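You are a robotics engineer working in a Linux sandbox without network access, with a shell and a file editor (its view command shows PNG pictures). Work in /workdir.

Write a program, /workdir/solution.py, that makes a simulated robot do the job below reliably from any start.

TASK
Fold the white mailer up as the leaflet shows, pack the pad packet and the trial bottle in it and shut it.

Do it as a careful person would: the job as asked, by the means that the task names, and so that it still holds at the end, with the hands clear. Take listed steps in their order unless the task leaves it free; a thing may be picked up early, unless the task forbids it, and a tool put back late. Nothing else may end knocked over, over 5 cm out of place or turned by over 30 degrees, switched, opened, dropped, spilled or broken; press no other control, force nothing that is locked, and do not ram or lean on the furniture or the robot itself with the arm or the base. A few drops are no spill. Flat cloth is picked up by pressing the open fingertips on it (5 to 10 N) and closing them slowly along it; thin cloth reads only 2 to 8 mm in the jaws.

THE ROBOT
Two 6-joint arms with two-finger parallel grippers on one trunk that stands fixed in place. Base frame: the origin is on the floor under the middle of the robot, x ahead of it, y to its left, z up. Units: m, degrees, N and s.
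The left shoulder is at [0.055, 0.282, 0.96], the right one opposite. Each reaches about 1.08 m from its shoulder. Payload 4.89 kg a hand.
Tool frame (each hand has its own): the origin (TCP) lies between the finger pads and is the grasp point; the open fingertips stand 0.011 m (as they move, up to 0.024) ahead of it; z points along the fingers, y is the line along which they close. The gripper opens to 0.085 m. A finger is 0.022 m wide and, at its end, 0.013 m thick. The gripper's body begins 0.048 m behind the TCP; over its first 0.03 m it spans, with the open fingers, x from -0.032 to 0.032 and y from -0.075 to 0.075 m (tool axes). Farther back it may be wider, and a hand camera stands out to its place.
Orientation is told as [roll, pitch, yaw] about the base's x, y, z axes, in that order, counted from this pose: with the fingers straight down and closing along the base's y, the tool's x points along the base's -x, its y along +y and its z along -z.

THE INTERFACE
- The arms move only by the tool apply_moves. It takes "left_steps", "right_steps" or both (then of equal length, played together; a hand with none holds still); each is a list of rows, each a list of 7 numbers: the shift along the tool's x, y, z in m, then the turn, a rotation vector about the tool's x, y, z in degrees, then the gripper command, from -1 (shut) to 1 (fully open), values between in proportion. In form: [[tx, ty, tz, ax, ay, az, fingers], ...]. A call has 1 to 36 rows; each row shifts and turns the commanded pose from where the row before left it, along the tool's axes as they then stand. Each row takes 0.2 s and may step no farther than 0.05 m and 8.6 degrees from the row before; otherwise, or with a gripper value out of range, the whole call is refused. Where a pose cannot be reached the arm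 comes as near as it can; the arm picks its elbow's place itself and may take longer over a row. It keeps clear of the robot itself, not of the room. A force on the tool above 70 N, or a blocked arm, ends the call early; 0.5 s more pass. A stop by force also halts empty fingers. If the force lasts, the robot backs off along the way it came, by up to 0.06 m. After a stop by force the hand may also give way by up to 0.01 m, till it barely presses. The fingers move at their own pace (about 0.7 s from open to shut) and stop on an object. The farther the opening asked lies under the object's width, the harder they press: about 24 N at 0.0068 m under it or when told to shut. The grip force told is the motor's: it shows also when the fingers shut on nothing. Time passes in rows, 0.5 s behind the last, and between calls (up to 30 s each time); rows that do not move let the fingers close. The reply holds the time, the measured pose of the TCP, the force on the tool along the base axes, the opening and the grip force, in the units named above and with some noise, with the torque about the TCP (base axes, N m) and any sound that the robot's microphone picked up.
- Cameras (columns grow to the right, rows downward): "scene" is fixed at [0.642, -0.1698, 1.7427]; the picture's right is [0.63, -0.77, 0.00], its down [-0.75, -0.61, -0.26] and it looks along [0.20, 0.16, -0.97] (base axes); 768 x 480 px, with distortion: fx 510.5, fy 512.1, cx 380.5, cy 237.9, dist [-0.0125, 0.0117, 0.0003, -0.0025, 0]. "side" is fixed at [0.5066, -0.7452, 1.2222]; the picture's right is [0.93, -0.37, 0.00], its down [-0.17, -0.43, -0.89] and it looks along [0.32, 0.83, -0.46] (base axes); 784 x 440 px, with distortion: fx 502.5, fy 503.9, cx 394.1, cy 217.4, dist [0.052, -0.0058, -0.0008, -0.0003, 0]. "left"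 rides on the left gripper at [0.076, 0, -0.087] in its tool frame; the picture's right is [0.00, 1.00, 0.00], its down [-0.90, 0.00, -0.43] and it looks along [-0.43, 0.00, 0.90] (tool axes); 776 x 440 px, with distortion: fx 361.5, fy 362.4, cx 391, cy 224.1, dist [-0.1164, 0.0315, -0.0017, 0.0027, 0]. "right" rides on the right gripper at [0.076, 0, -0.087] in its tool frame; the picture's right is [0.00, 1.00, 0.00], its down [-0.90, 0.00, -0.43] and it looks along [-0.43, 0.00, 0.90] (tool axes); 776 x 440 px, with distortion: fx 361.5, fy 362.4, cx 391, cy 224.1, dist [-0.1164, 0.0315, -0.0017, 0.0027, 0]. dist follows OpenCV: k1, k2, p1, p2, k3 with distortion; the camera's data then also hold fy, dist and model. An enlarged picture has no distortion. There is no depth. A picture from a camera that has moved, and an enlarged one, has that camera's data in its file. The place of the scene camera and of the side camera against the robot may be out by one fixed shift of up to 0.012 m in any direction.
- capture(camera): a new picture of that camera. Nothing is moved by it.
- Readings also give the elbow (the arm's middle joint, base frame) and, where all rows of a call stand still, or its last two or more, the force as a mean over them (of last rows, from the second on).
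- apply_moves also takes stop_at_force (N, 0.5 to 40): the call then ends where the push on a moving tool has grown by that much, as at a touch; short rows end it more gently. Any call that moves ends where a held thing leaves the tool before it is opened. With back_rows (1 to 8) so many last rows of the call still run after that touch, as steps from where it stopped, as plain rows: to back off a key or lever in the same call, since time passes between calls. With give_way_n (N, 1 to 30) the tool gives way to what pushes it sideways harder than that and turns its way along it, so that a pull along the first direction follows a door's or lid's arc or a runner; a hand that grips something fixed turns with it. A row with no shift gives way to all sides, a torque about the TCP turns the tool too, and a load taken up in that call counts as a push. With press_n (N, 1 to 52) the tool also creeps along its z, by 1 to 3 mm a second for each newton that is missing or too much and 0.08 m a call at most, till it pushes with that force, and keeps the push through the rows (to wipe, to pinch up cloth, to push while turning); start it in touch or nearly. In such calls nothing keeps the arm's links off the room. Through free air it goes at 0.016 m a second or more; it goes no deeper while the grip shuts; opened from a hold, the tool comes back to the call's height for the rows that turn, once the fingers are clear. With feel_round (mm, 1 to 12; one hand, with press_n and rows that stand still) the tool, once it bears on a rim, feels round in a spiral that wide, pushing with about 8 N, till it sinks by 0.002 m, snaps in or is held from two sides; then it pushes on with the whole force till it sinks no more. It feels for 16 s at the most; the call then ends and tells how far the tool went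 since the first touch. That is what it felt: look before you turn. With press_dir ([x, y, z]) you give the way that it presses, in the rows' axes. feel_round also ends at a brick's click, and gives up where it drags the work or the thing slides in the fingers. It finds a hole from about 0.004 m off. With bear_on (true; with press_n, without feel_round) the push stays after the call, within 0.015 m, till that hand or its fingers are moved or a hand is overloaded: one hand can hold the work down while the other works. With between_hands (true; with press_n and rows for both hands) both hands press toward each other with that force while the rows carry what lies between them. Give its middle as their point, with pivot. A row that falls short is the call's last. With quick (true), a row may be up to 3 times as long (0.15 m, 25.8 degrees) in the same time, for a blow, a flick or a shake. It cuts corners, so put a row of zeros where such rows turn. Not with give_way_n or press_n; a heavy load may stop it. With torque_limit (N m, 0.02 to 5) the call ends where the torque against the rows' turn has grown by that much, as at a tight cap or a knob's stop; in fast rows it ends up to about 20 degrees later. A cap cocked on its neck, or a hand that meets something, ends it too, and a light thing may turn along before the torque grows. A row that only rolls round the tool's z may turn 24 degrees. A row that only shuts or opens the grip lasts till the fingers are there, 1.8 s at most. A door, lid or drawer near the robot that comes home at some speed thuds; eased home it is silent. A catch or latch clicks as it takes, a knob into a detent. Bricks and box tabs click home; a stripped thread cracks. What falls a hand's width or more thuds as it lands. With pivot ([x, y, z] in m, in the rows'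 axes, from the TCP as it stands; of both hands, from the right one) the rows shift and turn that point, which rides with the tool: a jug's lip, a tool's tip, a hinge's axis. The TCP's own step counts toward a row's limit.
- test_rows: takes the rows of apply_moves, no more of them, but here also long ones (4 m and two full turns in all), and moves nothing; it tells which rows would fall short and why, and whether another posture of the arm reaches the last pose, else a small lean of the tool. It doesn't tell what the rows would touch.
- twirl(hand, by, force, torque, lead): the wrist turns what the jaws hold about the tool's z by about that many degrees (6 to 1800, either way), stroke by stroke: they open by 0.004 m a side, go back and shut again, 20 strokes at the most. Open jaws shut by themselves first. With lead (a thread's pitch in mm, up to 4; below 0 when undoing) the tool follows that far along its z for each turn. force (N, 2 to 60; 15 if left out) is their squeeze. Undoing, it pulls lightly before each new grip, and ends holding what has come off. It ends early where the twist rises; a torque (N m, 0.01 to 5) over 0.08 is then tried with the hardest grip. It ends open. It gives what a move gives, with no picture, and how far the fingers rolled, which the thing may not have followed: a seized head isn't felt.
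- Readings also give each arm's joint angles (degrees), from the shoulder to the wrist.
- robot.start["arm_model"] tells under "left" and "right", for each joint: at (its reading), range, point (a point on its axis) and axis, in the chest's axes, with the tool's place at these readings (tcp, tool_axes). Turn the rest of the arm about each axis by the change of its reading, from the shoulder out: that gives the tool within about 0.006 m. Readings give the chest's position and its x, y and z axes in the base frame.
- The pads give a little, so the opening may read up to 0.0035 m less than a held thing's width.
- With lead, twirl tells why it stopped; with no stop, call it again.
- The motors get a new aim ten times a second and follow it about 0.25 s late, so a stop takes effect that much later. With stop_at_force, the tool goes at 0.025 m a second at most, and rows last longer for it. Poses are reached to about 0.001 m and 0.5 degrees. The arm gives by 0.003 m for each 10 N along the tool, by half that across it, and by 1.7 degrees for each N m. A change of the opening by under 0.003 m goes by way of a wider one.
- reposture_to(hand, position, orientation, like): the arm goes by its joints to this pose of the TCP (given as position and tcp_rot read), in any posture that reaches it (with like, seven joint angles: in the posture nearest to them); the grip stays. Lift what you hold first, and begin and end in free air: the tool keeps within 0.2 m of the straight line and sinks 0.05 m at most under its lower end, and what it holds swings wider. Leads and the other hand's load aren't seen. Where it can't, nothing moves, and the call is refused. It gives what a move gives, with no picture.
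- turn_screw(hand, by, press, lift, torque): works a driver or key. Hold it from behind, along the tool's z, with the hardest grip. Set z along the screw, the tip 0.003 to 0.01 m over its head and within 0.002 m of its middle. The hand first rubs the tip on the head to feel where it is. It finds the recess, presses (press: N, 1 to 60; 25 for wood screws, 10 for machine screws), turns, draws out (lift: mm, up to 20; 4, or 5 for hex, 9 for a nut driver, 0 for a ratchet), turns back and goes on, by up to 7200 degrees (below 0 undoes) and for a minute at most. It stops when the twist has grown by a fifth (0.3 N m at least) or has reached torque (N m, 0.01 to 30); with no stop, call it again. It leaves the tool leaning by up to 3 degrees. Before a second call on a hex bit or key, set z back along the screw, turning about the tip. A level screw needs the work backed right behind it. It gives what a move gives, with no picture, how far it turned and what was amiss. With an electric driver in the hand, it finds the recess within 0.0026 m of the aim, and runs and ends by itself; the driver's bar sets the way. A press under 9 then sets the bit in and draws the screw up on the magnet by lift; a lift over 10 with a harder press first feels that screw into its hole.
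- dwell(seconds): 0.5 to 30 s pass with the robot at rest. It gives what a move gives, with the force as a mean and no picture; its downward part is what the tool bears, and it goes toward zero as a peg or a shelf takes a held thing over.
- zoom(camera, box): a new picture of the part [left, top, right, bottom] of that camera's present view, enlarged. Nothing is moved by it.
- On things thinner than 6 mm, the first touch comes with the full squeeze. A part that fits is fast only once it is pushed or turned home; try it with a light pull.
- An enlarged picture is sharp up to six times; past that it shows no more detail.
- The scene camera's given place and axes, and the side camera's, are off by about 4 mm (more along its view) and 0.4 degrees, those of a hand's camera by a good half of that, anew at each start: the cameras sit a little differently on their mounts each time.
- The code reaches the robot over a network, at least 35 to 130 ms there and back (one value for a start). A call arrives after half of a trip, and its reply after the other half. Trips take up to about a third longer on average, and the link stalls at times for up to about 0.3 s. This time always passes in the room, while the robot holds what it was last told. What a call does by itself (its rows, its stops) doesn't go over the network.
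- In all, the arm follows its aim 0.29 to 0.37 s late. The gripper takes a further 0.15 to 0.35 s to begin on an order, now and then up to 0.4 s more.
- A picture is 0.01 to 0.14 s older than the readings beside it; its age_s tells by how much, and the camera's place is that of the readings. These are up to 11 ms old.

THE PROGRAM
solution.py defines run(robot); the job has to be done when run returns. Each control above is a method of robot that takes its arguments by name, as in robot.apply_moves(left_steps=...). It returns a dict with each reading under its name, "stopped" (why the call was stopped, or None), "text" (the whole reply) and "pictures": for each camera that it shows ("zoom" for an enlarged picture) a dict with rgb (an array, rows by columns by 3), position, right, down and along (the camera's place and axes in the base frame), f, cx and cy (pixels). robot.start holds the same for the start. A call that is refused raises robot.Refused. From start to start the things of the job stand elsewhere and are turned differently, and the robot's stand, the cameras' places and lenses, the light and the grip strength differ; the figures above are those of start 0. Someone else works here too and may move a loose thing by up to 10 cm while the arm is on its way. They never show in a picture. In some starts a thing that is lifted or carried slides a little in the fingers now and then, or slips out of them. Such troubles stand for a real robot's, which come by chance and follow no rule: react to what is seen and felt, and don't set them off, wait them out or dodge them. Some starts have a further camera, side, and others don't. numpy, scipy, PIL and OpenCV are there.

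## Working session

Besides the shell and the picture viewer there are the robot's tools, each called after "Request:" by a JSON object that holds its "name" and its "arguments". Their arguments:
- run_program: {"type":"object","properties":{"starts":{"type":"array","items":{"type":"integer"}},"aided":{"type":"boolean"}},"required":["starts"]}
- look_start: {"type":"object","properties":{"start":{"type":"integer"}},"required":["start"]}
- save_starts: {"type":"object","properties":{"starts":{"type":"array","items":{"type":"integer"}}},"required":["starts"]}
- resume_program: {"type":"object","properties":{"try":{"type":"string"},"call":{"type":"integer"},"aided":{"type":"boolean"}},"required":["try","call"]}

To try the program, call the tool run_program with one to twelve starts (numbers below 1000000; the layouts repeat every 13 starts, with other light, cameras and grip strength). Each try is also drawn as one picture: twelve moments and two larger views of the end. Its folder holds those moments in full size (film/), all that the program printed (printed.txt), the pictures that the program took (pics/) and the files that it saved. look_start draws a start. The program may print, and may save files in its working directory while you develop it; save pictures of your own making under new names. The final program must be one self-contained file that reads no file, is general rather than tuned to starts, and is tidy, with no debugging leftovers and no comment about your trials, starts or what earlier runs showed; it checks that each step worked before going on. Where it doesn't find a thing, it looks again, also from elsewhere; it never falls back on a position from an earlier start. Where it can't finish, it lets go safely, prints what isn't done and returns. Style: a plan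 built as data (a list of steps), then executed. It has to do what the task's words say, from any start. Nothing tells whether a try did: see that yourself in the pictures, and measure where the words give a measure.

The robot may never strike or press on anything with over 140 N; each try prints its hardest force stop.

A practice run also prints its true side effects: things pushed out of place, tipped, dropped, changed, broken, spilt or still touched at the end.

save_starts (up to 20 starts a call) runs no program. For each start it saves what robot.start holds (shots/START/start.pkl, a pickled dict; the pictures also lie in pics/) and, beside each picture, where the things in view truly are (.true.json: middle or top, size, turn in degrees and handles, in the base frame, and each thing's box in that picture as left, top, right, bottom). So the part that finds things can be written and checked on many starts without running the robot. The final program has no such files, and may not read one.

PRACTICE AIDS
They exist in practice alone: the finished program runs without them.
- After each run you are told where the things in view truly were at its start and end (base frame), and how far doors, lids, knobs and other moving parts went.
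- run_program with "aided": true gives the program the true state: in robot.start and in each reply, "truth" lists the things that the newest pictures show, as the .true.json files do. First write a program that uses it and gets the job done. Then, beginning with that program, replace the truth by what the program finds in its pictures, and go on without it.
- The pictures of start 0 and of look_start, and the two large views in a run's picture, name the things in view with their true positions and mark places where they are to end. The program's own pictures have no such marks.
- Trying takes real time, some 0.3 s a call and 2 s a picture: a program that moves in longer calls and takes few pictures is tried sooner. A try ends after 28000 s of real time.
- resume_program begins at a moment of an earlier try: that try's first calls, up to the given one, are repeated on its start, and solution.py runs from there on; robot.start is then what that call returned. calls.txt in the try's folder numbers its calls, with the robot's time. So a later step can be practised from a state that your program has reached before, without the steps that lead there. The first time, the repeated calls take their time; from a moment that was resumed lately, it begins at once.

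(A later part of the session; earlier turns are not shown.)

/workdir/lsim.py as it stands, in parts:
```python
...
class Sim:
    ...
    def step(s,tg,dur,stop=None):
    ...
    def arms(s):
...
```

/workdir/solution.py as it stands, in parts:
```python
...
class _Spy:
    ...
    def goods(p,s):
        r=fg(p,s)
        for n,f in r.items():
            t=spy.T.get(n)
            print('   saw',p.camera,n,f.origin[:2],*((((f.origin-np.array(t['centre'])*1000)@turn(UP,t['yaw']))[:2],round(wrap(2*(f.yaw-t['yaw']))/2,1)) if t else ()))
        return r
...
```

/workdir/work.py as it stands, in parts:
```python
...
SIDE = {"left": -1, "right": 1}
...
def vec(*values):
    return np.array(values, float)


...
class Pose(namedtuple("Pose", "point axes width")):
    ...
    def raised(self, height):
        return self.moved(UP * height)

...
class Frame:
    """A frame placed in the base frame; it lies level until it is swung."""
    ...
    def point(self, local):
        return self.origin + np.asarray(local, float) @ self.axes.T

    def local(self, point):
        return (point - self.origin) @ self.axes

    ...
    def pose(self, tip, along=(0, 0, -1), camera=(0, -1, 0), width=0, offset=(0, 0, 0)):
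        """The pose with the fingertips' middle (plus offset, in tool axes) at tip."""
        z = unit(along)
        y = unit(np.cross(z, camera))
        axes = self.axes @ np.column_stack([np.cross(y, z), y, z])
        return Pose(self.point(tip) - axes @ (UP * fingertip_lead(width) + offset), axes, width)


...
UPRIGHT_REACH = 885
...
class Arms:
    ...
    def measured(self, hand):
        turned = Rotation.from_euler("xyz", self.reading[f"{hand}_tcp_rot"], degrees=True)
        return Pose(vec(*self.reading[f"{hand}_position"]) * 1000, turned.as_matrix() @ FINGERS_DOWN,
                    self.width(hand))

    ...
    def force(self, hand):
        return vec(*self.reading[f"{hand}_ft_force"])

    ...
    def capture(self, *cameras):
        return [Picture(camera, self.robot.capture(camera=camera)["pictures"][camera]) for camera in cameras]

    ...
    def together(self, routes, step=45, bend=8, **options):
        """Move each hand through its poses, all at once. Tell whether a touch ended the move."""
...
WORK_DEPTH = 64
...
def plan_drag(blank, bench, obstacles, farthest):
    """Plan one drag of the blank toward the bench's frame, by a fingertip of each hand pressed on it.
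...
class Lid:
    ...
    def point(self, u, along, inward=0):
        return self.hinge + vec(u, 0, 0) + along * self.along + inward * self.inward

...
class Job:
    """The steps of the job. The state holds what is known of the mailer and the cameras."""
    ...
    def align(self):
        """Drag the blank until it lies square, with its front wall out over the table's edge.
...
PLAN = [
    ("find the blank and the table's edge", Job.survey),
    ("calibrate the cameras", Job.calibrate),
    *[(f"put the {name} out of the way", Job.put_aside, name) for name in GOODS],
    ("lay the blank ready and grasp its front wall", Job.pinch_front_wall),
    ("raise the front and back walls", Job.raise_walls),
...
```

Request:
{"name": "run_program", "arguments": {"starts": [13,14,15,16,17,18,19,23], "aided": true}}

```text
start 13: the program ran to its end; ended at 204 s after 149 calls; force stops 1, the hardest at 72 N; side effects: none; picture: runs/084_start13/film.png
truly, at the start (base frame, m): white mailer middle [0.729, -0.036, 0.741], turned -55.0 degrees; pad packet middle [0.858, 0.331, 0.749], turned 96.0 degrees; white mailer inside top [0.732, -0.034, 0.742], turned -55.0 degrees; trial bottle middle [0.777, -0.315, 0.75], turned 146.0 degrees; white mailer left inner wall middle [0.623, 0.117, 0.741], turned to -0.0 degrees (shut 90.0, open 0.0); white mailer left back ear middle [0.737, 0.099, 0.741], turned to 0.0 degrees (shut 90.0, open 0.0); white mailer left wall top middle [0.642, 0.089, 0.741], turned to -0.0 degrees (shut 90.0, open 0.0); white mailer right front ear middle [0.721, -0.172, 0.741], turned to -0.0 degrees (shut 90.0, open 0.0); white mailer left lid wing middle [0.811, 0.144, 0.741], turned to 0.0 degrees (shut 90.0, open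 0.0); white mailer front wall middle [0.659, -0.085, 0.741], turned to 0.0 degrees (shut 90.0, open 0.0); white mailer left outer wall middle [0.662, 0.061, 0.741], turned to -0.0 degrees (shut 90.0, open 0.0); white mailer right outer wall middle [0.796, -0.133, 0.741], turned to -0.0 degrees (shut 90.0, open 0.0); white mailer left front ear middle [0.599, 0.004, 0.741], turned to -0.0 degrees (shut 90.0, open 0.0); white mailer right wall top middle [0.815, -0.162, 0.741], turned to 0.0 degrees (shut 90.0, open 0.0); white mailer back wall middle [0.799, 0.012, 0.741], turned to -0.0 degrees (shut 90.0, open 0.0); white mailer right inner wall middle [0.835, -0.189, 0.741], turned to 0.0 degrees (shut 90.0, open 0.0)
truly, at the end (base frame, m): white mailer middle [0.708, -0.033, 0.741], turned -88.0 degrees; pad packet middle [0.859, 0.381, 0.749], turned 179.0 degrees; white mailer inside top [0.712, -0.033, 0.742], turned -88.0 degrees; trial bottle middle [0.774, -0.38, 0.75], turned -180.0 degrees; white mailer right front ear middle [0.627, -0.143, 0.741], turned to -0.1 degrees (shut 90.0, open 0.0); white mailer front wall middle [0.623, -0.036, 0.741], turned to -0.6 degrees (shut 90.0, open 0.0); white mailer right outer wall middle [0.712, -0.151, 0.741], turned to 0.1 degrees (shut 90.0, open 0.0); white mailer right wall top middle [0.713, -0.186, 0.741], turned to 0.3 degrees (shut 90.0, open 0.0); white mailer right inner wall middle [0.714, -0.219, 0.742], turned to -0.1 degrees (shut 90.0, open 0.0); white mailer left front ear middle [0.62, 0.071, 0.741], turned to -0.0 degrees (shut 90.0, open 0.0); white mailer right back ear middle [0.787, -0.138, 0.761], turned to 1.0 degrees (shut 90.0, open 0.0); white mailer back wall middle [0.785, -0.031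, 0.762], turned to 41.2 degrees (shut 90.0, open 0.0); white mailer left outer wall middle [0.704, 0.084, 0.741], turned to -0.0 degrees (shut 90.0, open 0.0); white mailer left wall top middle [0.703, 0.119, 0.741], turned to 0.0 degrees (shut 90.0, open 0.0); white mailer left back ear middle [0.78, 0.076, 0.761], turned to 1.1 degrees (shut 90.0, open 0.0); white mailer right lid wing middle [0.845, -0.131, 0.825], turned to 0.6 degrees (shut 90.0, open 0.0)
truly, parts that move: white mailer left inner wall turns from 90 (shut) to 0 (open) degrees: -0 at the start, -0 to 0.1 on the way, 0 at the end; white mailer left back ear turns from 90 (shut) to 0 (open) degrees: 0 at the start, 0 to 2 on the way, 1.1 at the end; white mailer left wall top turns from 90 (shut) to 0 (open) degrees: -0 at the start, -0 to -0 on the way, 0 at the end; white mailer right front ear turns from 90 (shut) to 0 (open) degrees: -0 at the start, -0.1 to 0.1 on the way, -0.1 at the end; white mailer left lid wing turns from 90 (shut) to 0 (open) degrees: 0 at the start, -0.9 to 3.1 on the way, -0.9 at the end; white mailer front wall turns from 90 (shut) to 0 (open) degrees: 0 at the start, -22.4 to 90 on the way, -0.6 at the end; white mailer left outer wall turns from 90 (shut) to 0 (open) degrees: -0 at the start, -0.6 to 2.2 on the way, -0 at the end; white mailer right outer wall turns from 90 (shut) to 0 (open) degrees: -0 at the start, -0.1 to 0.5 on the way, 0.1 at the end
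Bw=41 ["FAILED Stopped('a move was stopped: stopped in row 11 (right hand): the force on the tool passed its limit at 72 N (the readings are from after the st"]

start 14: the program ran to its end; ended at 286 s after 181 calls; force stops 0; side effects: mailer front is still touched; picture: runs/084_start14/film.png
truly, at the start (base frame, m): white mailer middle [0.768, -0.103, 0.741], turned -130.0 degrees; pad packet middle [0.708, 0.136, 0.749], turned 163.0 degrees; white mailer inside top [0.771, -0.106, 0.742], turned -130.0 degrees; trial bottle middle [0.752, -0.415, 0.75], turned -88.0 degrees; white mailer front wall middle [0.702, -0.049, 0.741], turned to 0.0 degrees (shut 90.0, open 0.0); white mailer left front ear middle [0.772, 0.033, 0.741], turned to -0.0 degrees (shut 90.0, open 0.0); white mailer right front ear middle [0.635, -0.131, 0.741], turned to -0.0 degrees (shut 90.0, open 0.0)
truly, at the end (base frame, m): white mailer middle [0.657, 0.0, 0.742], turned -90.0 degrees; pad packet middle [0.716, 0.379, 0.749], turned 180.0 degrees; white mailer inside top [0.661, 0.0, 0.743], turned -90.0 degrees; trial bottle middle [0.757, -0.48, 0.75], turned 0.0 degrees; white mailer right front ear middle [0.604, -0.107, 0.772], turned to 0.9 degrees (shut 90.0, open 0.0); white mailer front wall middle [0.604, 0.0, 0.774], turned to 89.7 degrees (shut 90.0, open 0.0); white mailer right outer wall middle [0.657, -0.118, 0.742], turned to 0.5 degrees (shut 90.0, open 0.0); white mailer right wall top middle [0.657, -0.152, 0.742], turned to 0.2 degrees (shut 90.0, open 0.0); white mailer right back ear middle [0.716, -0.107, 0.771], turned to 0.3 degrees (shut 90.0, open 0.0); white mailer back wall middle [0.717, 0.0, 0.773], turned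 to 78.8 degrees (shut 90.0, open 0.0); white mailer right inner wall middle [0.657, -0.186, 0.742], turned to 0.1 degrees (shut 90.0, open 0.0); white mailer right lid wing middle [0.734, -0.102, 0.856], turned to 0.5 degrees (shut 90.0, open 0.0); white mailer left front ear middle [0.627, 0.086, 0.772], turned to 84.1 degrees (shut 90.0, open 0.0); white mailer lid middle [0.734, 0.0, 0.855], turned to -0.4 degrees (shut 90.0, open 0.0); white mailer left back ear middle [0.694, 0.086, 0.776], turned to 83.7 degrees (shut 90.0, open 0.0); white mailer left lid wing middle [0.735, 0.101, 0.856], turned to 0.1 degrees (shut 90.0, open 0.0)
truly, parts that move: white mailer front wall turns from 90 (shut) to 0 (open) degrees: 0 at the start, -71.1 to 90.4 on the way, 89.7 at the end; white mailer left front ear turns from 90 (shut) to 0 (open) degrees: -0 at the start, -0.1 to 164.3 on the way, 84.1 at the end; white mailer right front ear turns from 90 (shut) to 0 (open) degrees: -0 at the start, -0 to 1 on the way, 0.9 at the end; white mailer right inner wall turns from 90 (shut) to 0 (open) degrees: 0 at the start, 0 to 0.2 on the way, 0.1 at the end; white mailer right wall top turns from 90 (shut) to 0 (open) degrees: 0 at the start, 0 to 0.3 on the way, 0.2 at the end; white mailer right outer wall turns from 90 (shut) to 0 (open) degrees: -0 at the start, -4 to 0.9 on the way, 0.5 at the end; white mailer right back ear turns from 90 (shut) to 0 (open) degrees: 0 at the start, -3.9 to 1.4 on the way, 0.3 at the end; white mailer back wall turns from 90 (shut) to 0 (open) degrees: -0 at the start, -0 to 145.5 on the way, 78.8 at the end
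END Bw=79 Fw=90 LBe=84 LFe=84 {'pad packet': array([-379.3,  []

start 15: the program ran to its end; ended at 280 s after 184 calls; force stops 0; side effects: mailer front is still touched; picture: runs/084_start15/film.png
truly, at the start (base frame, m): white mailer middle [0.828, -0.017, 0.741], turned 51.0 degrees; pad packet middle [0.726, 0.37, 0.749], turned -160.0 degrees; white mailer inside top [0.825, -0.014, 0.742], turned 51.0 degrees; trial bottle middle [0.857, -0.351, 0.75], turned 33.0 degrees; white mailer tuck flap middle [0.633, 0.142, 0.741], turned to -0.0 degrees (shut 90.0, open 0.0); white mailer right lid wing middle [0.759, 0.17, 0.741], turned to 0.0 degrees (shut 90.0, open 0.0); white mailer lid middle [0.696, 0.091, 0.741], turned to -0.0 degrees (shut 90.0, open 0.0); white mailer right back ear middle [0.83, 0.119, 0.741], turned to 0.0 degrees (shut 90.0, open 0.0); white mailer back wall middle [0.761, 0.037, 0.741], turned to -0.0 degrees (shut 90.0, open 0.0); white mailer left lid wing middle [0.631, 0.012, 0.741], turned to 0.0 degrees (shut 90.0, open 0.0); white mailer left back ear middle [0.695, -0.047, 0.741], turned to 0.0 degrees (shut 90.0, open 0.0); white mailer right outer wall middle [0.902, 0.075, 0.741], turned to -0.0 degrees (shut 90.0, open 0.0); white mailer right wall top middle [0.924, 0.102, 0.741], turned to 0.0 degrees (shut 90.0, open 0.0); white mailer right inner wall middle [0.945, 0.128, 0.741], turned to 0.0 degrees (shut 90.0, open 0.0); white mailer left inner wall middle [0.711, -0.161, 0.741], turned to 0.0 degrees (shut 90.0, open 0.0); white mailer left wall top middle [0.732, -0.135, 0.741], turned to 0.0 degrees (shut 90.0, open 0.0)
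truly, at the end (base frame, m): white mailer middle [0.654, -0.001, 0.741], turned -90.0 degrees; pad packet middle [0.726, 0.37, 0.749], turned -160.0 degrees; white mailer inside top [0.658, -0.001, 0.742], turned -90.0 degrees; trial bottle middle [0.857, -0.351, 0.75], turned 33.0 degrees; white mailer right front ear middle [0.601, -0.108, 0.772], turned to 0.9 degrees (shut 90.0, open 0.0); white mailer front wall middle [0.601, -0.001, 0.773], turned to 89.5 degrees (shut 90.0, open 0.0); white mailer right outer wall middle [0.654, -0.119, 0.742], turned to 0.4 degrees (shut 90.0, open 0.0); white mailer right wall top middle [0.654, -0.153, 0.742], turned to 0.4 degrees (shut 90.0, open 0.0); white mailer right back ear middle [0.714, -0.108, 0.771], turned to 0.2 degrees (shut 90.0, open 0.0); white mailer back wall middle [0.714, -0.001, 0.772], turned to 79.0 degrees (shut 90.0, open 0.0); white mailer right inner wall middle [0.654, -0.187, 0.742], turned to 0.0 degrees (shut 90.0, open 0.0); white mailer left front ear middle [0.624, 0.085, 0.772], turned to 82.9 degrees (shut 90.0, open 0.0); white mailer right lid wing middle [0.731, -0.102, 0.856], turned to 0.4 degrees (shut 90.0, open 0.0); white mailer lid middle [0.731, -0.001, 0.855], turned to -0.3 degrees (shut 90.0, open 0.0); white mailer left back ear middle [0.691, 0.086, 0.775], turned to 81.8 degrees (shut 90.0, open 0.0); white mailer left lid wing middle [0.731, 0.101, 0.856], turned to 0.4 degrees (shut 90.0, open 0.0)
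truly, parts that move: white mailer tuck flap turns from 90 (shut) to 0 (open) degrees: -0 at the start, -0 to 1.4 on the way, 1.2 at the end; white mailer right lid wing turns from 90 (shut) to 0 (open) degrees: 0 at the start, 0 to 0.4 on the way, 0.4 at the end; white mailer lid turns from 90 (shut) to 0 (open) degrees: -0 at the start, -0.3 to 11.2 on the way, -0.3 at the end; white mailer right back ear turns from 90 (shut) to 0 (open) degrees: 0 at the start, -6.1 to 0.5 on the way, 0.2 at the end; white mailer back wall turns from 90 (shut) to 0 (open) degrees: -0 at the start, -0 to 146.3 on the way, 79 at the end; white mailer left lid wing turns from 90 (shut) to 0 (open) degrees: 0 at the start, 0 to 0.5 on the way, 0.4 at the end; white mailer left back ear turns from 90 (shut) to 0 (open) degrees: 0 at the start, 0 to 157.9 on the way, 81.8 at the end; white mailer right outer wall turns from 90 (shut) to 0 (open) degrees: -0 at the start, -3.4 to 0.8 on the way, 0.4 at the end
END Bw=79 Fw=90 LBe=82 LFe=83 {'pad packet': array([-369.3,  []

start 16: the program ran to its end; ended at 135 s after 108 calls; force stops 0; side effects: none; picture: runs/084_start16/film.png
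truly, at the start (base frame, m): white mailer middle [0.757, -0.059, 0.741], turned -69.0 degrees; pad packet middle [0.81, 0.25, 0.749], turned -168.0 degrees; white mailer inside top [0.76, -0.057, 0.742], turned -69.0 degrees; trial bottle middle [0.771, -0.323, 0.75], turned -167.0 degrees; white mailer right front ear middle [0.716, -0.188, 0.741], turned to -0.0 degrees (shut 90.0, open 0.0); white mailer right inner wall middle [0.823, -0.232, 0.741], turned to 0.0 degrees (shut 90.0, open 0.0); white mailer right wall top middle [0.811, -0.201, 0.741], turned to 0.0 degrees (shut 90.0, open 0.0); white mailer right outer wall middle [0.799, -0.169, 0.741], turned to -0.0 degrees (shut 90.0, open 0.0); white mailer front wall middle [0.677, -0.089, 0.741], turned to 0.0 degrees (shut 90.0, open 0.0); white mailer left inner wall middle [0.691, 0.115, 0.741], turned to 0.0 degrees (shut 90.0, open 0.0); white mailer left wall top middle [0.703, 0.084, 0.741], turned to 0.0 degrees (shut 90.0, open 0.0); white mailer left outer wall middle [0.715, 0.052, 0.741], turned to -0.0 degrees (shut 90.0, open 0.0); white mailer left front ear middle [0.64, 0.012, 0.741], turned to -0.0 degrees (shut 90.0, open 0.0); white mailer right back ear middle [0.873, -0.129, 0.741], turned to 0.0 degrees (shut 90.0, open 0.0); white mailer left back ear middle [0.797, 0.071, 0.741], turned to 0.0 degrees (shut 90.0, open 0.0)
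truly, at the end (base frame, m): white mailer middle [0.755, -0.025, 0.788], turned -59.0 degrees; pad packet middle [0.817, 0.379, 0.749], turned 180.0 degrees; white mailer inside top [0.758, -0.024, 0.785], turned -59.0 degrees; trial bottle middle [0.755, -0.379, 0.75], turned 179.0 degrees; white mailer left inner wall middle [0.66, 0.135, 0.788], turned to 0.0 degrees (shut 90.0, open 0.0)
truly, parts that move: white mailer right front ear turns from 90 (shut) to 0 (open) degrees: -0 at the start, -0 to 0.2 on the way, 0.2 at the end; white mailer right inner wall turns from 90 (shut) to 0 (open) degrees: 0 at the start, 0 to 0.1 on the way, 0 at the end; white mailer right wall top turns from 90 (shut) to 0 (open) degrees: 0 at the start, 0 to 0.7 on the way, 0.6 at the end; white mailer right outer wall turns from 90 (shut) to 0 (open) degrees: -0 at the start, -0.9 to 0.8 on the way, -0 at the end; white mailer front wall turns from 90 (shut) to 0 (open) degrees: 0 at the start, -50.5 to 18.9 on the way, -18.5 at the end; white mailer left inner wall turns from 90 (shut) to 0 (open) degrees: 0 at the start, 0 to 0 on the way, 0 at the end; white mailer left wall top turns from 90 (shut) to 0 (open) degrees: 0 at the start, 0 to 0 on the way, 0 at the end; white mailer left outer wall turns from 90 (shut) to 0 (open) degrees: -0 at the start, -0.4 to 0.7 on the way, -0.4 at the end
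Fw=19 ['FAILED Trouble(\'the mailer has slipped away\') [(\'raise_walls\', \'self.catch_front_wall()\'), (\'_c\', "def _c(s): _cf(s); print(\'   caught\',round(s.state[']

start 17: the program ran to its end; ended at 234 s after 142 calls; force stops 1, the hardest at 70 N; side effects: mailer front is still touched; picture: runs/084_start17/film.png
truly, at the start (base frame, m): white mailer middle [0.749, 0.106, 0.741], turned -92.0 degrees; pad packet middle [0.916, 0.352, 0.749], turned -1.0 degrees; white mailer inside top [0.753, 0.106, 0.742], turned -92.0 degrees; trial bottle middle [0.661, -0.228, 0.75], turned -73.0 degrees; white mailer left front ear middle [0.668, 0.216, 0.741], turned to -0.0 degrees (shut 90.0, open 0.0); white mailer left inner wall middle [0.755, 0.292, 0.741], turned to 0.0 degrees (shut 90.0, open 0.0); white mailer left wall top middle [0.754, 0.259, 0.741], turned to 0.0 degrees (shut 90.0, open 0.0); white mailer left outer wall middle [0.753, 0.224, 0.741], turned to -0.0 degrees (shut 90.0, open 0.0); white mailer right inner wall middle [0.743, -0.08, 0.741], turned to 0.0 degrees (shut 90.0, open 0.0); white mailer front wall middle [0.664, 0.109, 0.741], turned to 0.0 degrees (shut 90.0, open 0.0); white mailer left back ear middle [0.836, 0.211, 0.741], turned to 0.0 degrees (shut 90.0, open 0.0); white mailer right wall top middle [0.744, -0.046, 0.741], turned to 0.0 degrees (shut 90.0, open 0.0); white mailer right front ear middle [0.662, 0.002, 0.741], turned to -0.0 degrees (shut 90.0, open 0.0); white mailer right outer wall middle [0.745, -0.012, 0.741], turned to -0.0 degrees (shut 90.0, open 0.0)
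truly, at the end (base frame, m): white mailer middle [0.66, 0.005, 0.742], turned -91.0 degrees; pad packet middle [0.896, 0.438, 0.749], turned -1.0 degrees; white mailer inside top [0.664, 0.005, 0.742], turned -91.0 degrees; trial bottle middle [0.677, -0.378, 0.75], turned 0.0 degrees; white mailer right front ear middle [0.604, -0.101, 0.772], turned to 0.1 degrees (shut 90.0, open 0.0); white mailer front wall middle [0.606, 0.006, 0.774], turned to 89.2 degrees (shut 90.0, open 0.0); white mailer right outer wall middle [0.658, -0.113, 0.742], turned to 0.2 degrees (shut 90.0, open 0.0); white mailer right wall top middle [0.657, -0.147, 0.742], turned to 0.5 degrees (shut 90.0, open 0.0); white mailer right back ear middle [0.722, -0.103, 0.769], turned to 0.5 degrees (shut 90.0, open 0.0); white mailer back wall middle [0.725, 0.004, 0.771], turned to 68.7 degrees (shut 90.0, open 0.0); white mailer right inner wall middle [0.657, -0.181, 0.742], turned to 0.1 degrees (shut 90.0, open 0.0); white mailer left front ear middle [0.631, 0.092, 0.772], turned to 82.5 degrees (shut 90.0, open 0.0); white mailer right lid wing middle [0.755, -0.098, 0.85], turned to 0.4 degrees (shut 90.0, open 0.0); white mailer lid middle [0.757, 0.003, 0.849], turned to -0.5 degrees (shut 90.0, open 0.0); white mailer left back ear middle [0.704, 0.091, 0.778], turned to 82.4 degrees (shut 90.0, open 0.0); white mailer left lid wing middle [0.759, 0.105, 0.85], turned to 0.1 degrees (shut 90.0, open 0.0)
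truly, parts that move: white mailer left front ear turns from 90 (shut) to 0 (open) degrees: -0 at the start, -0 to 159.6 on the way, 82.5 at the end; white mailer left inner wall turns from 90 (shut) to 0 (open) degrees: 0 at the start, 0 to 0.3 on the way, 0.2 at the end; white mailer left wall top turns from 90 (shut) to 0 (open) degrees: 0 at the start, 0 to 0.5 on the way, 0.4 at the end; white mailer left outer wall turns from 90 (shut) to 0 (open) degrees: -0 at the start, -0 to 0.8 on the way, 0.1 at the end; white mailer right inner wall turns from 90 (shut) to 0 (open) degrees: 0 at the start, 0 to 0.1 on the way, 0.1 at the end; white mailer front wall turns from 90 (shut) to 0 (open) degrees: 0 at the start, -67.2 to 89.3 on the way, 89.2 at the end; white mailer left back ear turns from 90 (shut) to 0 (open) degrees: 0 at the start, 0 to 159.3 on the way, 82.4 at the end; white mailer right wall top turns from 90 (shut) to 0 (open) degrees: 0 at the start, 0 to 0.9 on the way, 0.5 at the end
END Bw=69 Fw=89 LBe=82 LFe=82 {'pad packet': array([-437.8,  []

start 18: the program ran to its end; ended at 272 s after 167 calls; force stops 0; side effects: mailer front is still touched; picture: runs/084_start18/film.png
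truly, at the start (base frame, m): white mailer middle [0.802, -0.09, 0.741], turned 42.0 degrees; pad packet middle [0.775, 0.238, 0.749], turned -36.0 degrees; white mailer inside top [0.799, -0.087, 0.742], turned 42.0 degrees; trial bottle middle [0.985, -0.239, 0.75], turned -35.0 degrees; white mailer left inner wall middle [0.663, -0.214, 0.741], turned to -0.0 degrees (shut 90.0, open 0.0); white mailer left front ear middle [0.778, -0.224, 0.741], turned to -0.0 degrees (shut 90.0, open 0.0); white mailer left wall top middle [0.688, -0.191, 0.741], turned to -0.0 degrees (shut 90.0, open 0.0); white mailer left outer wall middle [0.714, -0.168, 0.741], turned to -0.0 degrees (shut 90.0, open 0.0); white mailer right lid wing middle [0.764, 0.105, 0.741], turned to 0.0 degrees (shut 90.0, open 0.0); white mailer tuck flap middle [0.635, 0.098, 0.741], turned to -0.0 degrees (shut 90.0, open 0.0); white mailer left back ear middle [0.666, -0.099, 0.741], turned to 0.0 degrees (shut 90.0, open 0.0); white mailer front wall middle [0.858, -0.154, 0.741], turned to 0.0 degrees (shut 90.0, open 0.0); white mailer lid middle [0.689, 0.037, 0.741], turned to -0.0 degrees (shut 90.0, open 0.0); white mailer right back ear middle [0.826, 0.044, 0.741], turned to 0.0 degrees (shut 90.0, open 0.0); white mailer back wall middle [0.745, -0.026, 0.741], turned to -0.0 degrees (shut 90.0, open 0.0); white mailer left lid wing middle [0.613, -0.03, 0.741], turned to 0.0 degrees (shut 90.0, open 0.0)
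truly, at the end (base frame, m): white mailer middle [0.706, 0.0, 0.742], turned -90.0 degrees; pad packet middle [0.765, 0.379, 0.749], turned 0.0 degrees; white mailer inside top [0.71, 0.0, 0.743], turned -90.0 degrees; trial bottle middle [0.907, -0.381, 0.75], turned 0.0 degrees; white mailer right front ear middle [0.653, -0.107, 0.772], turned to 0.9 degrees (shut 90.0, open 0.0); white mailer front wall middle [0.652, 0.0, 0.773], turned to 89.8 degrees (shut 90.0, open 0.0); white mailer right outer wall middle [0.706, -0.118, 0.741], turned to 0.5 degrees (shut 90.0, open 0.0); white mailer right wall top middle [0.706, -0.152, 0.741], turned to 0.3 degrees (shut 90.0, open 0.0); white mailer right back ear middle [0.764, -0.107, 0.771], turned to 0.2 degrees (shut 90.0, open 0.0); white mailer back wall middle [0.765, 0.0, 0.773], turned to 80.8 degrees (shut 90.0, open 0.0); white mailer right lid wing middle [0.778, -0.102, 0.857], turned to 0.4 degrees (shut 90.0, open 0.0); white mailer right inner wall middle [0.706, -0.186, 0.742], turned to -0.0 degrees (shut 90.0, open 0.0); white mailer left front ear middle [0.676, 0.084, 0.773], turned to 87.9 degrees (shut 90.0, open 0.0); white mailer lid middle [0.778, -0.001, 0.856], turned to 0.5 degrees (shut 90.0, open 0.0); white mailer left back ear middle [0.741, 0.086, 0.776], turned to 82.2 degrees (shut 90.0, open 0.0); white mailer left lid wing middle [0.778, 0.101, 0.858], turned to 0.2 degrees (shut 90.0, open 0.0)
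truly, parts that move: white mailer left inner wall turns from 90 (shut) to 0 (open) degrees: -0 at the start, -0.1 to 0.3 on the way, 0.3 at the end; white mailer left front ear turns from 90 (shut) to 0 (open) degrees: -0 at the start, -0 to 169.4 on the way, 87.9 at the end; white mailer left wall top turns from 90 (shut) to 0 (open) degrees: -0 at the start, -0.1 to 1 on the way, 0.9 at the end; white mailer left outer wall turns from 90 (shut) to 0 (open) degrees: -0 at the start, -1.1 to 0.8 on the way, -0.4 at the end; white mailer right lid wing turns from 90 (shut) to 0 (open) degrees: 0 at the start, 0 to 0.5 on the way, 0.4 at the end; white mailer tuck flap turns from 90 (shut) to 0 (open) degrees: -0 at the start, -0 to 0.8 on the way, 0.8 at the end; white mailer left back ear turns from 90 (shut) to 0 (open) degrees: 0 at the start, 0 to 158.1 on the way, 82.2 at the end; white mailer front wall turns from 90 (shut) to 0 (open) degrees: 0 at the start, -74.1 to 90 on the way, 89.8 at the end
END Bw=81 Fw=90 LBe=82 LFe=88 {'pad packet': array([-379.5,  []

start 19: the program ran to its end; ended at 224 s after 132 calls; force stops 0; side effects: mailer front is still touched; picture: runs/084_start19/film.png
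truly, at the start (base frame, m): white mailer middle [0.787, 0.079, 0.741], turned -67.0 degrees; pad packet middle [0.725, 0.424, 0.749], turned 166.0 degrees; white mailer inside top [0.791, 0.08, 0.742], turned -67.0 degrees; trial bottle middle [0.794, -0.194, 0.75], turned -30.0 degrees; white mailer left inner wall middle [0.714, 0.25, 0.741], turned to 0.0 degrees (shut 90.0, open 0.0); white mailer right front ear middle [0.753, -0.053, 0.741], turned to -0.0 degrees (shut 90.0, open 0.0); white mailer left wall top middle [0.727, 0.219, 0.741], turned to 0.0 degrees (shut 90.0, open 0.0); white mailer left outer wall middle [0.741, 0.187, 0.741], turned to -0.0 degrees (shut 90.0, open 0.0); white mailer front wall middle [0.709, 0.045, 0.741], turned to 0.0 degrees (shut 90.0, open 0.0); white mailer right inner wall middle [0.861, -0.092, 0.741], turned to 0.0 degrees (shut 90.0, open 0.0); white mailer right wall top middle [0.847, -0.061, 0.741], turned to 0.0 degrees (shut 90.0, open 0.0); white mailer left back ear middle [0.822, 0.21, 0.741], turned to 0.0 degrees (shut 90.0, open 0.0); white mailer right outer wall middle [0.834, -0.03, 0.741], turned to -0.0 degrees (shut 90.0, open 0.0); white mailer left front ear middle [0.668, 0.144, 0.741], turned to -0.0 degrees (shut 90.0, open 0.0); white mailer left lid wing middle [0.904, 0.24, 0.741], turned to 0.0 degrees (shut 90.0, open 0.0)
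truly, at the end (base frame, m): white mailer middle [0.657, 0.001, 0.742], turned -90.0 degrees; pad packet middle [0.725, 0.424, 0.749], turned 166.0 degrees; white mailer inside top [0.661, 0.001, 0.743], turned -90.0 degrees; trial bottle middle [0.796, -0.379, 0.75], turned 0.0 degrees; white mailer right front ear middle [0.603, -0.106, 0.772], turned to 0.8 degrees (shut 90.0, open 0.0); white mailer front wall middle [0.603, 0.001, 0.774], turned to 89.3 degrees (shut 90.0, open 0.0); white mailer right outer wall middle [0.656, -0.117, 0.742], turned to 0.4 degrees (shut 90.0, open 0.0); white mailer right wall top middle [0.656, -0.151, 0.742], turned to 0.5 degrees (shut 90.0, open 0.0); white mailer right back ear middle [0.715, -0.106, 0.771], turned to 0.3 degrees (shut 90.0, open 0.0); white mailer back wall middle [0.716, 0.001, 0.773], turned to 79.9 degrees (shut 90.0, open 0.0); white mailer right inner wall middle [0.656, -0.185, 0.742], turned to -0.0 degrees (shut 90.0, open 0.0); white mailer right lid wing middle [0.731, -0.101, 0.856], turned to 0.3 degrees (shut 90.0, open 0.0); white mailer left front ear middle [0.627, 0.086, 0.773], turned to 85.8 degrees (shut 90.0, open 0.0); white mailer lid middle [0.731, 0.0, 0.856], turned to -0.1 degrees (shut 90.0, open 0.0); white mailer left back ear middle [0.693, 0.087, 0.776], turned to 82.7 degrees (shut 90.0, open 0.0); white mailer left lid wing middle [0.732, 0.102, 0.857], turned to 0.1 degrees (shut 90.0, open 0.0)
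truly, parts that move: white mailer left inner wall turns from 90 (shut) to 0 (open) degrees: 0 at the start, 0 to 0 on the way, -0 at the end; white mailer right front ear turns from 90 (shut) to 0 (open) degrees: -0 at the start, -0 to 0.8 on the way, 0.8 at the end; white mailer left wall top turns from 90 (shut) to 0 (open) degrees: 0 at the start, 0 to 0 on the way, -0 at the end; white mailer left outer wall turns from 90 (shut) to 0 (open) degrees: -0 at the start, -0.8 to 0.9 on the way, 0.4 at the end; white mailer front wall turns from 90 (shut) to 0 (open) degrees: 0 at the start, -70.4 to 89.8 on the way, 89.3 at the end; white mailer right inner wall turns from 90 (shut) to 0 (open) degrees: 0 at the start, 0 to 0 on the way, -0 at the end; white mailer right wall top turns from 90 (shut) to 0 (open) degrees: 0 at the start, 0 to 0.5 on the way, 0.5 at the end; white mailer left back ear turns from 90 (shut) to 0 (open) degrees: 0 at the start, 0 to 159.4 on the way, 82.7 at the end
END Bw=80 Fw=89 LBe=83 LFe=86 {'pad packet': array([-423.1,  []

start 23: the program ran to its end; ended at 253 s after 151 calls; force stops 0; side effects: mailer front is still touched; picture: runs/084_start23/film.png
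truly, at the start (base frame, m): white mailer middle [0.854, -0.094, 0.741], turned 80.0 degrees; pad packet middle [0.965, 0.397, 0.749], turned 87.0 degrees; white mailer inside top [0.85, -0.094, 0.742], turned 80.0 degrees; trial bottle middle [0.8, -0.43, 0.75], turned 179.0 degrees; white mailer right lid wing middle [0.703, 0.035, 0.741], turned to 0.0 degrees (shut 90.0, open 0.0); white mailer left lid wing middle [0.669, -0.166, 0.741], turned to 0.0 degrees (shut 90.0, open 0.0); white mailer right back ear middle [0.79, 0.025, 0.741], turned to -0.0 degrees (shut 90.0, open 0.0); white mailer tuck flap middle [0.607, -0.052, 0.741], turned to -0.0 degrees (shut 90.0, open 0.0); white mailer right inner wall middle [0.886, 0.089, 0.741], turned to 0.0 degrees (shut 90.0, open 0.0); white mailer left back ear middle [0.753, -0.186, 0.741], turned to 0.0 degrees (shut 90.0, open 0.0); white mailer lid middle [0.687, -0.066, 0.741], turned to -0.0 degrees (shut 90.0, open 0.0); white mailer right wall top middle [0.88, 0.056, 0.741], turned to 0.0 degrees (shut 90.0, open 0.0); white mailer right outer wall middle [0.874, 0.022, 0.741], turned to -0.0 degrees (shut 90.0, open 0.0)
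truly, at the end (base frame, m): white mailer middle [0.756, 0.0, 0.742], turned -90.0 degrees; pad packet middle [0.916, 0.4, 0.749], turned 0.0 degrees; white mailer inside top [0.76, 0.0, 0.743], turned -90.0 degrees; trial bottle middle [0.8, -0.43, 0.75], turned 179.0 degrees; white mailer right front ear middle [0.702, -0.107, 0.773], turned to 0.9 degrees (shut 90.0, open 0.0); white mailer front wall middle [0.702, 0.0, 0.774], turned to 89.4 degrees (shut 90.0, open 0.0); white mailer right outer wall middle [0.755, -0.118, 0.742], turned to 0.4 degrees (shut 90.0, open 0.0); white mailer right wall top middle [0.755, -0.152, 0.742], turned to 0.3 degrees (shut 90.0, open 0.0); white mailer right back ear middle [0.815, -0.107, 0.771], turned to 0.3 degrees (shut 90.0, open 0.0); white mailer back wall middle [0.815, 0.0, 0.772], turned to 79.5 degrees (shut 90.0, open 0.0); white mailer right inner wall middle [0.755, -0.186, 0.742], turned to 0.0 degrees (shut 90.0, open 0.0); white mailer right lid wing middle [0.832, -0.102, 0.856], turned to 0.3 degrees (shut 90.0, open 0.0); white mailer left front ear middle [0.726, 0.086, 0.773], turned to 83.3 degrees (shut 90.0, open 0.0); white mailer lid middle [0.832, 0.0, 0.855], turned to -0.1 degrees (shut 90.0, open 0.0); white mailer left back ear middle [0.792, 0.086, 0.775], turned to 83.8 degrees (shut 90.0, open 0.0); white mailer left lid wing middle [0.832, 0.101, 0.856], turned to 0.3 degrees (shut 90.0, open 0.0)
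truly, parts that move: white mailer right lid wing turns from 90 (shut) to 0 (open) degrees: 0 at the start, 0 to 0.4 on the way, 0.3 at the end; white mailer left lid wing turns from 90 (shut) to 0 (open) degrees: 0 at the start, 0 to 0.4 on the way, 0.3 at the end; white mailer right back ear turns from 90 (shut) to 0 (open) degrees: -0 at the start, -5.4 to 0.4 on the way, 0.3 at the end; white mailer tuck flap turns from 90 (shut) to 0 (open) degrees: -0 at the start, -0 to 0.8 on the way, 0.8 at the end; white mailer right inner wall turns from 90 (shut) to 0 (open) degrees: 0 at the start, 0 to 0.1 on the way, 0 at the end; white mailer left back ear turns from 90 (shut) to 0 (open) degrees: 0 at the start, 0 to 161.7 on the way, 83.8 at the end; white mailer lid turns from 90 (shut) to 0 (open) degrees: -0 at the start, -1 to 10.7 on the way, -0.1 at the end; white mailer right wall top turns from 90 (shut) to 0 (open) degrees: 0 at the start, 0 to 0.4 on the way, 0.3 at the end
END Bw=80 Fw=89 LBe=84 LFe=83 {'pad packet': array([-399.7,  []
```

```bash
cd /workdir && for n in 13 16 17; do echo "--- $n"; awk '/== 4 /,/== 6 /' runs/084_start$n/log.txt | cut -c1-210 | grep -v "q=0.[0-3]" | tail -32; done; grep -h -A1 "SLIP\|caught" runs/084_start{14,15,18,19,23}/log.txt | cut -c1-150 | grep -v fit
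```

```text
--- 13
   fit #66 q=0.89 [728.2 -36.2 740.  -55.2] {} err [-0.2 -0.8 -0.2] tilt 0 | 
   fit #74 q=0.92 [666.1 -10.4 740.  -83.7] {} err [-0.7 -0.8  0.3] tilt 0 | 
   fit #82 q=0.92 [657.1  -1.  740.  -89.2] {} err [ 0.  -0.9 -0.2] tilt 0 | 
   fit #88 q=0.94 [662.5   0.3 740.  -89.1] {} err [-0.3 -0.5 -0.1] tilt 0 | Fw=19
== 5 raise the front and back walls  call 89 t=110.7 real=224 drift [-0.6  3.   0.6] [-0.4  2.   0.3] w 85.2 1.9
   SLIP (1, 5)
   fit #100 q=0.77 [663.2  -0.9 740.  -88.8] {'front wall': 6} err [-0.1  0.2  0.2] tilt 0 | Fw=19
   fit #100 q=0.77 [663.2  -0.9 740.  -88.8] {'front wall': 6} err [-0.1  0.2  0.2] tilt 0 | Fw=19
   fit #100 q=0.69 [663.3  -0.9 740.  -88.8] {'front wall': 66} err [-0.1  0.3  0.2] tilt 0 | Fw=19
   fit #100 q=0.77 [663.2  -0.9 740.  -88.8] {'front wall': 6} err [-0.1  0.2  0.2] tilt 0 | Fw=19
   fit #100 q=0.69 [663.3  -0.9 740.  -88.8] {'front wall': 66} err [-0.1  0.3  0.2] tilt 0 | Fw=19
   fit #100 q=0.77 [663.4  -1.  740.  -88.8] {'front wall': 85} err [-0.   0.4  0.2] tilt 0 | Fw=19
   fit #100 q=0.47 [663.2  -0.7 740.  -88.9] {'front wall': -22} err [-0.3  0.3  0.1] tilt 0 | Fw=19
   fit #100 q=0.48 [663.3  -0.6 740.  -88.9] {'front wall': -22} err [-0.4  0.3  0.1] tilt 0 | Fw=19
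   fit #104 q=0.93 [662.8  -0.6 740.  -88.8] {'front wall': 6} err [-0.4 -0.2  0.2] tilt 0 | Fw=19
   caught 0 6 1.9 [1.7 0.1 3. ]
   bear ('right', 5, 24) -4.0 [-0.2 -0.1 12.5]
   bear ('right', 1, 3) 6.4 [ 0.4 -0.8  1.1]
   fit #127 q=0.79 [655.8  -1.2 740.  -89.9] {'back wall': 0} err [ 0.2 -0.2  0.1] tilt 1 | Fw=89
   fit #138 q=0.53 [698.4 -36.1 740.  -88.8] {'front wall': -1} err [ 0.1 -0.6  0.2] tilt 0 | Fw=89
   fit #138 q=0.53 [698.4 -36.1 740.  -88.8] {'front wall': -1} err [ 0.1 -0.6  0.2] tilt 0 | Fw=89
   fit #138 q=0.40 [698.3 -36.6 740.  -88.8] {'front wall': 62} err [ 0.5 -0.7  0.2] tilt 0 | Fw=89
   fit #138 q=0.54 [698.4 -36.1 740.  -88.8] {'front wall': -2} err [ 0.1 -0.6  0.2] tilt 0 | Fw=89
   fit #138 q=0.40 [698.3 -36.6 740.  -88.8] {'front wall': 62} err [ 0.6 -0.7  0.2] tilt 0 | Fw=89
   fit #138 q=0.43 [698.7 -36.5 740.  -88.8] {'front wall': 83} err [ 0.5 -0.3  0.2] tilt 0 | Fw=89
   fit #138 q=0.47 [701.9 -36.9 740.  -88.8] {'front wall': -2} err [1.  2.9 0.2] tilt 0 | Fw=89
   fit #142 q=0.60 [698.1 -36.  740.  -88.8] {'front wall': -2} err [ 0.  -0.9  0.2] tilt 0 | Fw=89
   force 144 [-0.2 -0.3  0.1] [-26.8 -11.3  -8.4]
   force 145 [-0.6 -0.2 -0.6] [-24.8 -10.1  -8.8]
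   stop 146 stopped in row 11 (right hand): the force on the tool passed its limit at 72 N (the readings are from after th
FAILED Stopped('a move was stopped: stopped in row 11 (right hand): the force on the tool passed its limit at 72 N (the readings are from after the stop); the commanded pose is now the measured one') [('raise_w
Bw=41
--- 16
== 4 lay the blank ready and grasp its front wall  call 62 t=77.6 real=158 drift [-0.8 -0.4  0.3] [-1.7 -0.8 -0.3] w 85.0 85.4
   fit #66 q=0.89 [756.  -58.  740.2 -69.2] {} err [-1.3 -0.6 -0.2] tilt 0 | 
   fit #74 q=0.93 [664.6  -6.3 740.2 -88.1] {} err [ 0.2 -0.4 -0.1] tilt 0 | 
   fit #82 q=0.93 [657.5   0.5 740.2 -90.3] {} err [-0.5 -0.5 -0.3] tilt 0 | 
   fit #88 q=0.93 [662.5   1.8 740.2 -90.4] {} err [-0.8 -0.5 -0.4] tilt 0 | Fw=19
== 5 raise the front and back walls  call 89 t=106.5 real=223 drift [-0.3  2.1  0.6] [-0.1 -0.   0.8] w 85.2 1.7
   bear ('right', 7, 24) 0 [ 1.7 -1.6 13. ]
   SLIP (4, 3)
FAILED Trouble('the mailer has slipped away') [('raise_walls', 'self.catch_front_wall()'), ('_c', "def _c(s): _cf(s); print('   caught',round(s.state['back wall']),round"), ('catch_front_wall', 'require(fit > 0
Fw=19
--- 17
== 4 lay the blank ready and grasp its front wall  call 62 t=80.8 real=149 drift [1.3 0.9 1.1] [-2.2  0.8  0.1] w 85.1 85.0
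   fit #66 q=0.84 [749.1 105.4 740.2 -91.9] {} err [0.6 0.1 0.1] tilt 0 | 
   stop 69 stopped in row 6 (left hand): the force on the tool passed its limit at 70 N (the readings are from after the 
   fit #74 q=0.87 [720.8  70.4 740.2 -93.2] {} err [ 0.7 -0.2 -0.2] tilt 0 | 
   fit #82 q=0.93 [675.4  16.5 740.2 -92.9] {} err [0.5 0.4 0.1] tilt 0 | 
   force 84 [-6.8  1.7 13.3] [-1.6 -3.5 10.1]
   fit #90 q=0.94 [658.5   2.  740.2 -90.9] {} err [-0.   0.5  0.1] tilt 0 | 
   fit #96 q=0.91 [664.    3.  740.2 -90.9] {} err [-0.   0.   0.1] tilt 0 | Fw=19
== 5 raise the front and back walls  call 97 t=122.4 real=239 drift [ 2.3 -0.4 -0.4] [0.5 0.1 0.9] w 85.3 1.9
   force 103 [3.  1.  7.4] [ 1.9  2.6 15.6]
   bear ('right', 7, 24) 0 [ 1.3  1.4 14.1]
   force 105 [ 0.1 -0.1  0.2] [ 2.2 -0.8 15. ]
   SLIP (5, 3)
   force 115 [0.4 0.6 0.5] [ 4.  -1.1 21.2]
   bear ('right', 5, 24) 0 [ 3.8 -0.6 20.4]
   bear ('right', 1, 3) 8.9 [1.  0.1 2.5]
   fit #127 q=0.76 [659.8   4.2 740.2 -91.4] {'back wall': 59} err [-0.2 -0.2 -0.4] tilt 1 | Bw=60 Fw=89
== 6 fold the left back ear in  call 128 t=201.1 real=416 drift [-2.3  2.  -1.5] [ 0.6  0.7 -0.2] w 85.2 2.1
   SLIP (2, 4)
--
   caught 15 7 1.9 [0.5 0.8 3.8]
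   bear ('right', 5, 24) -4.0 [-1.6  0.6 11.8]
--
   SLIP (3, 5)
--
   caught 42 -2 2.2 [ 1.1 -1.4  3.2]
   bear ('right', 5, 24) -4.0 [-2.3 -1.9 12.2]
--
   SLIP (7, 2)
--
   caught 85 -37 2.1 [ 0.8 -0.7  3. ]
   bear ('right', 5, 24) -4.0 [-1.1  0.6  9. ]
--
   SLIP (8, 3)
   force 89 [ 0.2 -0.6  0.4] [-4.4 -2.1 17.9]
--
   caught 74 -32 1.8 [-0.5  1.2  0.1]
   bear ('right', 5, 24) -4.0 [-3.1  0.7  8.9]
--
   SLIP (9, 4)
--
   caught 69 14 1.7 [-0.4  0.3  1.3]
   bear ('right', 5, 24) -4.0 [-1.5  0.3  9.2]
```

```bash
cd /workdir && diff src_v70/d_align.py src/d_align.py; diff src_v70/c_arms.py src/c_arms.py; diff <(awk '/def align/,/def pinch_front/' src_v67/f_job.py) <(awk '/def align/,/def pinch_front/' src/f_job.py); sed -n 60,76p runs/084_start17/calls.txt; ls runs | grep -E "_start(17|23)$"; grep -h -E "force [0-9]+ " runs/0[67]*/log.txt | wc -l; python3 - <<'E'
import glob,re
for f in sorted(glob.glob('runs/0[5-8]*/log.txt')):
    m=re.search(r'== 4 lay.*?== 5',open(f).read(),re.S)
    if m:
        L=[l.strip() for l in m.group(0).split('\n') if 'force' in l]
        if L: print(f[5:-8],L)
E
```

```text
99c99
<                 raise Trouble(f"a move was stopped: {stop}")
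---
>                 raise Stopped(f"a move was stopped: {stop}")
2c2,3
<         """Drag the blank until it lies square, with its front wall out over the table's edge."""
---
>         """Drag the blank until it lies square, with its front wall out over the table's edge.
>         A drag that slips or snags is made up for by the next one."""
3a5,11
>         obstacles = [thing.origin for thing in self.goods.values()]
> 
>         def finger(hand, tip, line):
>             tip = tip.real, tip.imag, -4
>             camera = vec(line.real, line.imag, 0) * SIDE[hand]
>             return bench.pose(tip, way_down(hand, bench.point(tip)) @ bench.axes, camera)
> 
9c17,18
<             paths = plan_drag(self.box, bench, [thing.origin for thing in self.goods.values()])
---
>             paths = (plan_drag(self.box, bench, obstacles, UPRIGHT_REACH)
>                      or plan_drag(self.box, bench, obstacles, UPRIGHT_REACH + 70))
11,13c20,21
<             line = paths[1] - paths[0]
<             poses = {hand: [bench.pose((tip.real, tip.imag, -4), camera=vec(way.real, way.imag, 0) * SIDE[hand])
<                             for tip, way in zip(path, line)] for hand, path in zip(SIDE, paths)}
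---
>             poses = {hand: [finger(hand, tip, line) for tip, line in zip(path, paths[1] - paths[0])]
>                      for hand, path in zip(SIDE, paths)}
16,17c24,26
<             arms.together(poses, step=30)
<             arms.together({hand: [poses[hand][-1].raised(60)] for hand in SIDE})
---
>             with suppress(Stopped):
>                 arms.together(poses, step=30)
>             arms.together({hand: [arms.aim[hand].raised(60)] for hand in SIDE})
60 79.5 s capture
61 79.7 s capture
62 80.8 s dwell
63 84.0 s apply_moves
64 84.1 s capture
65 84.3 s capture
66 84.4 s capture
67 87.1 s apply_moves
68 88.5 s apply_moves
69 90.2 s apply_moves
70 91.3 s apply_moves
71 93.3 s apply_moves
72 93.4 s capture
73 93.5 s capture
74 93.7 s capture
75 96.4 s apply_moves
76 97.7 s apply_moves
080_start17
080_start23
081_start23
082_start23
083_start23
084_start17
084_start23
103
066_start1007 ['force 62 [-4.7  3.4 13. ] [ 0.  -2.5  8.9]']
066_start212 ['force 77 [ 2.5  2.  11.1] [ 5.   3.4 14.3]']
066_start233 ['force 62 [-5.1  3.6 13.1] [-0.9 -1.5  8. ]']
067_start1003 ['force 49 [-2.7  4.5 13.6] [ 4.3 -3.1 10.2]']
067_start136 ['force 55 [1.9 1.6 9.2] [ 4.3  3.2 14.4]']
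067_start302 ['force 68 [-0.4  0.7 16.2] [ 0.5 -0.5  9.3]', 'force 69 [ 4.1 -3.  14.6] [ 3.6 -1.9 10.7]']
067_start304 ['force 69 [-5.5  1.5 13.4] [ 2.2 -4.9 12. ]', 'force 76 [-4.1  2.2 13.6] [-1.8 -0.2 10.4]', 'force 77 [-2.5  5.9 13.8] [ 2.1 -5.5 10.1]', 'force 84 [-3.6  2.2 14.2] [-2.  -0.5 10.1]']
069_start403 ['force 68 [-3.   1.4 13.9] [-4.2  0.5 10.4]']
069_start407 ['force 79 [ 2.4  2.7 14.3] [ 2.6  5.  10.4]']
069_start413 ['force 63 [-5.9  2.9 12.5] [ 4.8 -2.8 10.1]']
079_start0 ['force 74 [-3.3  0.5 13.7] [-1.6 -0.8  8.2]']
079_start3 ['force 68 [-5.5  4.1 13.1] [-3.8 -1.8 13.5]', 'force 69 [ 3.  -1.8 10.9] [ 4.3 -2.6 13.4]', 'force 76 [-5.1  1.7 10.9] [-3.1 -2.2 13.6]']
079_start5 ['force 68 [-1.3  4.2 15. ] [-3.8 -4.8 12.1]', 'force 69 [-4.9  3.6 15.3] [ 4.2 -4.1  9.7]', 'force 76 [-7.   0.3 14.1] [-0.7  1.9 10.3]', 'force 77 [-5.5 -0.1 15.5] [ 3.8 -3.1  9.9]', 'force 85 [-5.8 -0.7 13.7] [ 4.2 -1.4 12.6]']
079_start6 ['force 55 [0.9 3.7 8.8] [ 4.   3.3 14.4]']
080_start17 ['force 69 [1.2 2.7 9.5] [ 2.4  4.5 13.8]', 'force 76 [-2.2  2.6  8.8] [-3.8 -4.2 14.3]', 'force 84 [-6.6  2.6 13.9] [-0.8 -3.  13.1]']
080_start18 ['force 68 [-3.3  1.6 13.2] [-5.2 -1.1 14.3]', 'force 69 [-6.3  3.1 14.3] [ 2.8 -4.2 11.1]', 'force 84 [-5.1  0.3 13.7] [-2.4 -2.8 10.8]', 'force 85 [-3.2 -2.3 13.7] [ 4.8 -2.  12.5]', 'force 93 [-1.4 -0.3 13.2] [ 4.9 -4.2 12.7]']
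084_start15 ['force 84 [-4.4  3.5 13.1] [-2.  -0.1  7.9]', 'force 85 [ 4.8  3.1 13.5] [ 2.2 -2.4  7.3]']
084_start17 ['stop 69 stopped in row 6 (left hand): the force on the tool passed its limit at 70 N (the readings are from after the', 'force 84 [-6.8  1.7 13.3] [-1.6 -3.5 10.1]']
084_start18 ['force 68 [-1.7  0.7  7.1] [-4.9 -2.8 13.5]', 'force 69 [-4.6  2.4 13.7] [ 2.8 -2.9 10.2]']
084_start23 ['force 63 [-4.   2.3 14.1] [ 4.2 -2.2 10. ]', 'force 78 [-4.   4.7 12.6] [-2.2 -1.   7.9]']
```

```bash
cd /workdir && cat > tmp/dragtest.py <<'E'

np.set_printoptions(suppress=True,precision=0,linewidth=170,legacy='1.25')
def run(robot):
    log=open('log.txt','w',buffering=1)
    T={}
    def truth():
        r=robot.capture(camera='scene'); tr=r.get('truth') or []
        if isinstance(tr,dict): tr=tr['things']
        for t in tr: T[t['name']]=t
        m=T['white mailer']; return Frame(m['centre'][0]*1000,m['centre'][1]*1000,740,m['yaw'])
    job=Job(robot); arms=job.arms
    for task,step,*a in PLAN[:4]: step(job,*a)
    job.align(); bench=job.bench
    rng=np.random.default_rng(int(robot.start['left_position'][0]*1e4))
    obstacles=[t.origin for t in job.goods.values()]; n=0; stops=0
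    box=job.box
    for i in range(NDRAG):
        goal=Frame(*bench.point((rng.uniform(-90,90),rng.uniform(20,90),0)),bench.yaw+rng.uniform(-40,40))
        paths=plan_drag(box,goal,obstacles,UPRIGHT_REACH)
        if paths is None: continue
        def finger(hand,tip,line):
            return goal.pose((tip.real,tip.imag,DEPTH),camera=vec(line.real,line.imag,0)*SIDE[hand])
        poses={hand:[finger(hand,tip,line) for tip,line in zip(path,paths[1]-paths[0])] for hand,path in zip(SIDE,paths)}
        if any(bench.local(p.point)[1]<25-WORK_DEPTH for ps in poses.values() for p in ps): continue
        arms.together({hand:[poses[hand][0].raised(15)] for hand in SIDE})
        arms.together({hand:poses[hand][:1] for hand in SIDE},step=4)
        n+=1; msg=''
        try: arms.together(poses,step=30)
        except Stopped as e: stops+=1; msg=str(e)[20:60]
        F=[arms.force(h) for h in SIDE]; at=[arms.measured(h).point for h in SIDE]
        arms.together({hand:[arms.aim[hand].raised(25)] for hand in SIDE})
        new=truth()
        print(i,len(paths[0]),*[box.local(poses[h][0].point)[:2] for h in SIDE],'->',*[new.local(p)[:2] for p in at],*F,msg,file=log)
        box=new
    print('drags',n,'stops',stops)
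E
cp work.py solution.py; echo "NDRAG=45; DEPTH=-4" >> solution.py; cat tmp/dragtest.py >> solution.py; python3 -c "import solution"
```

```text
(no output)
```

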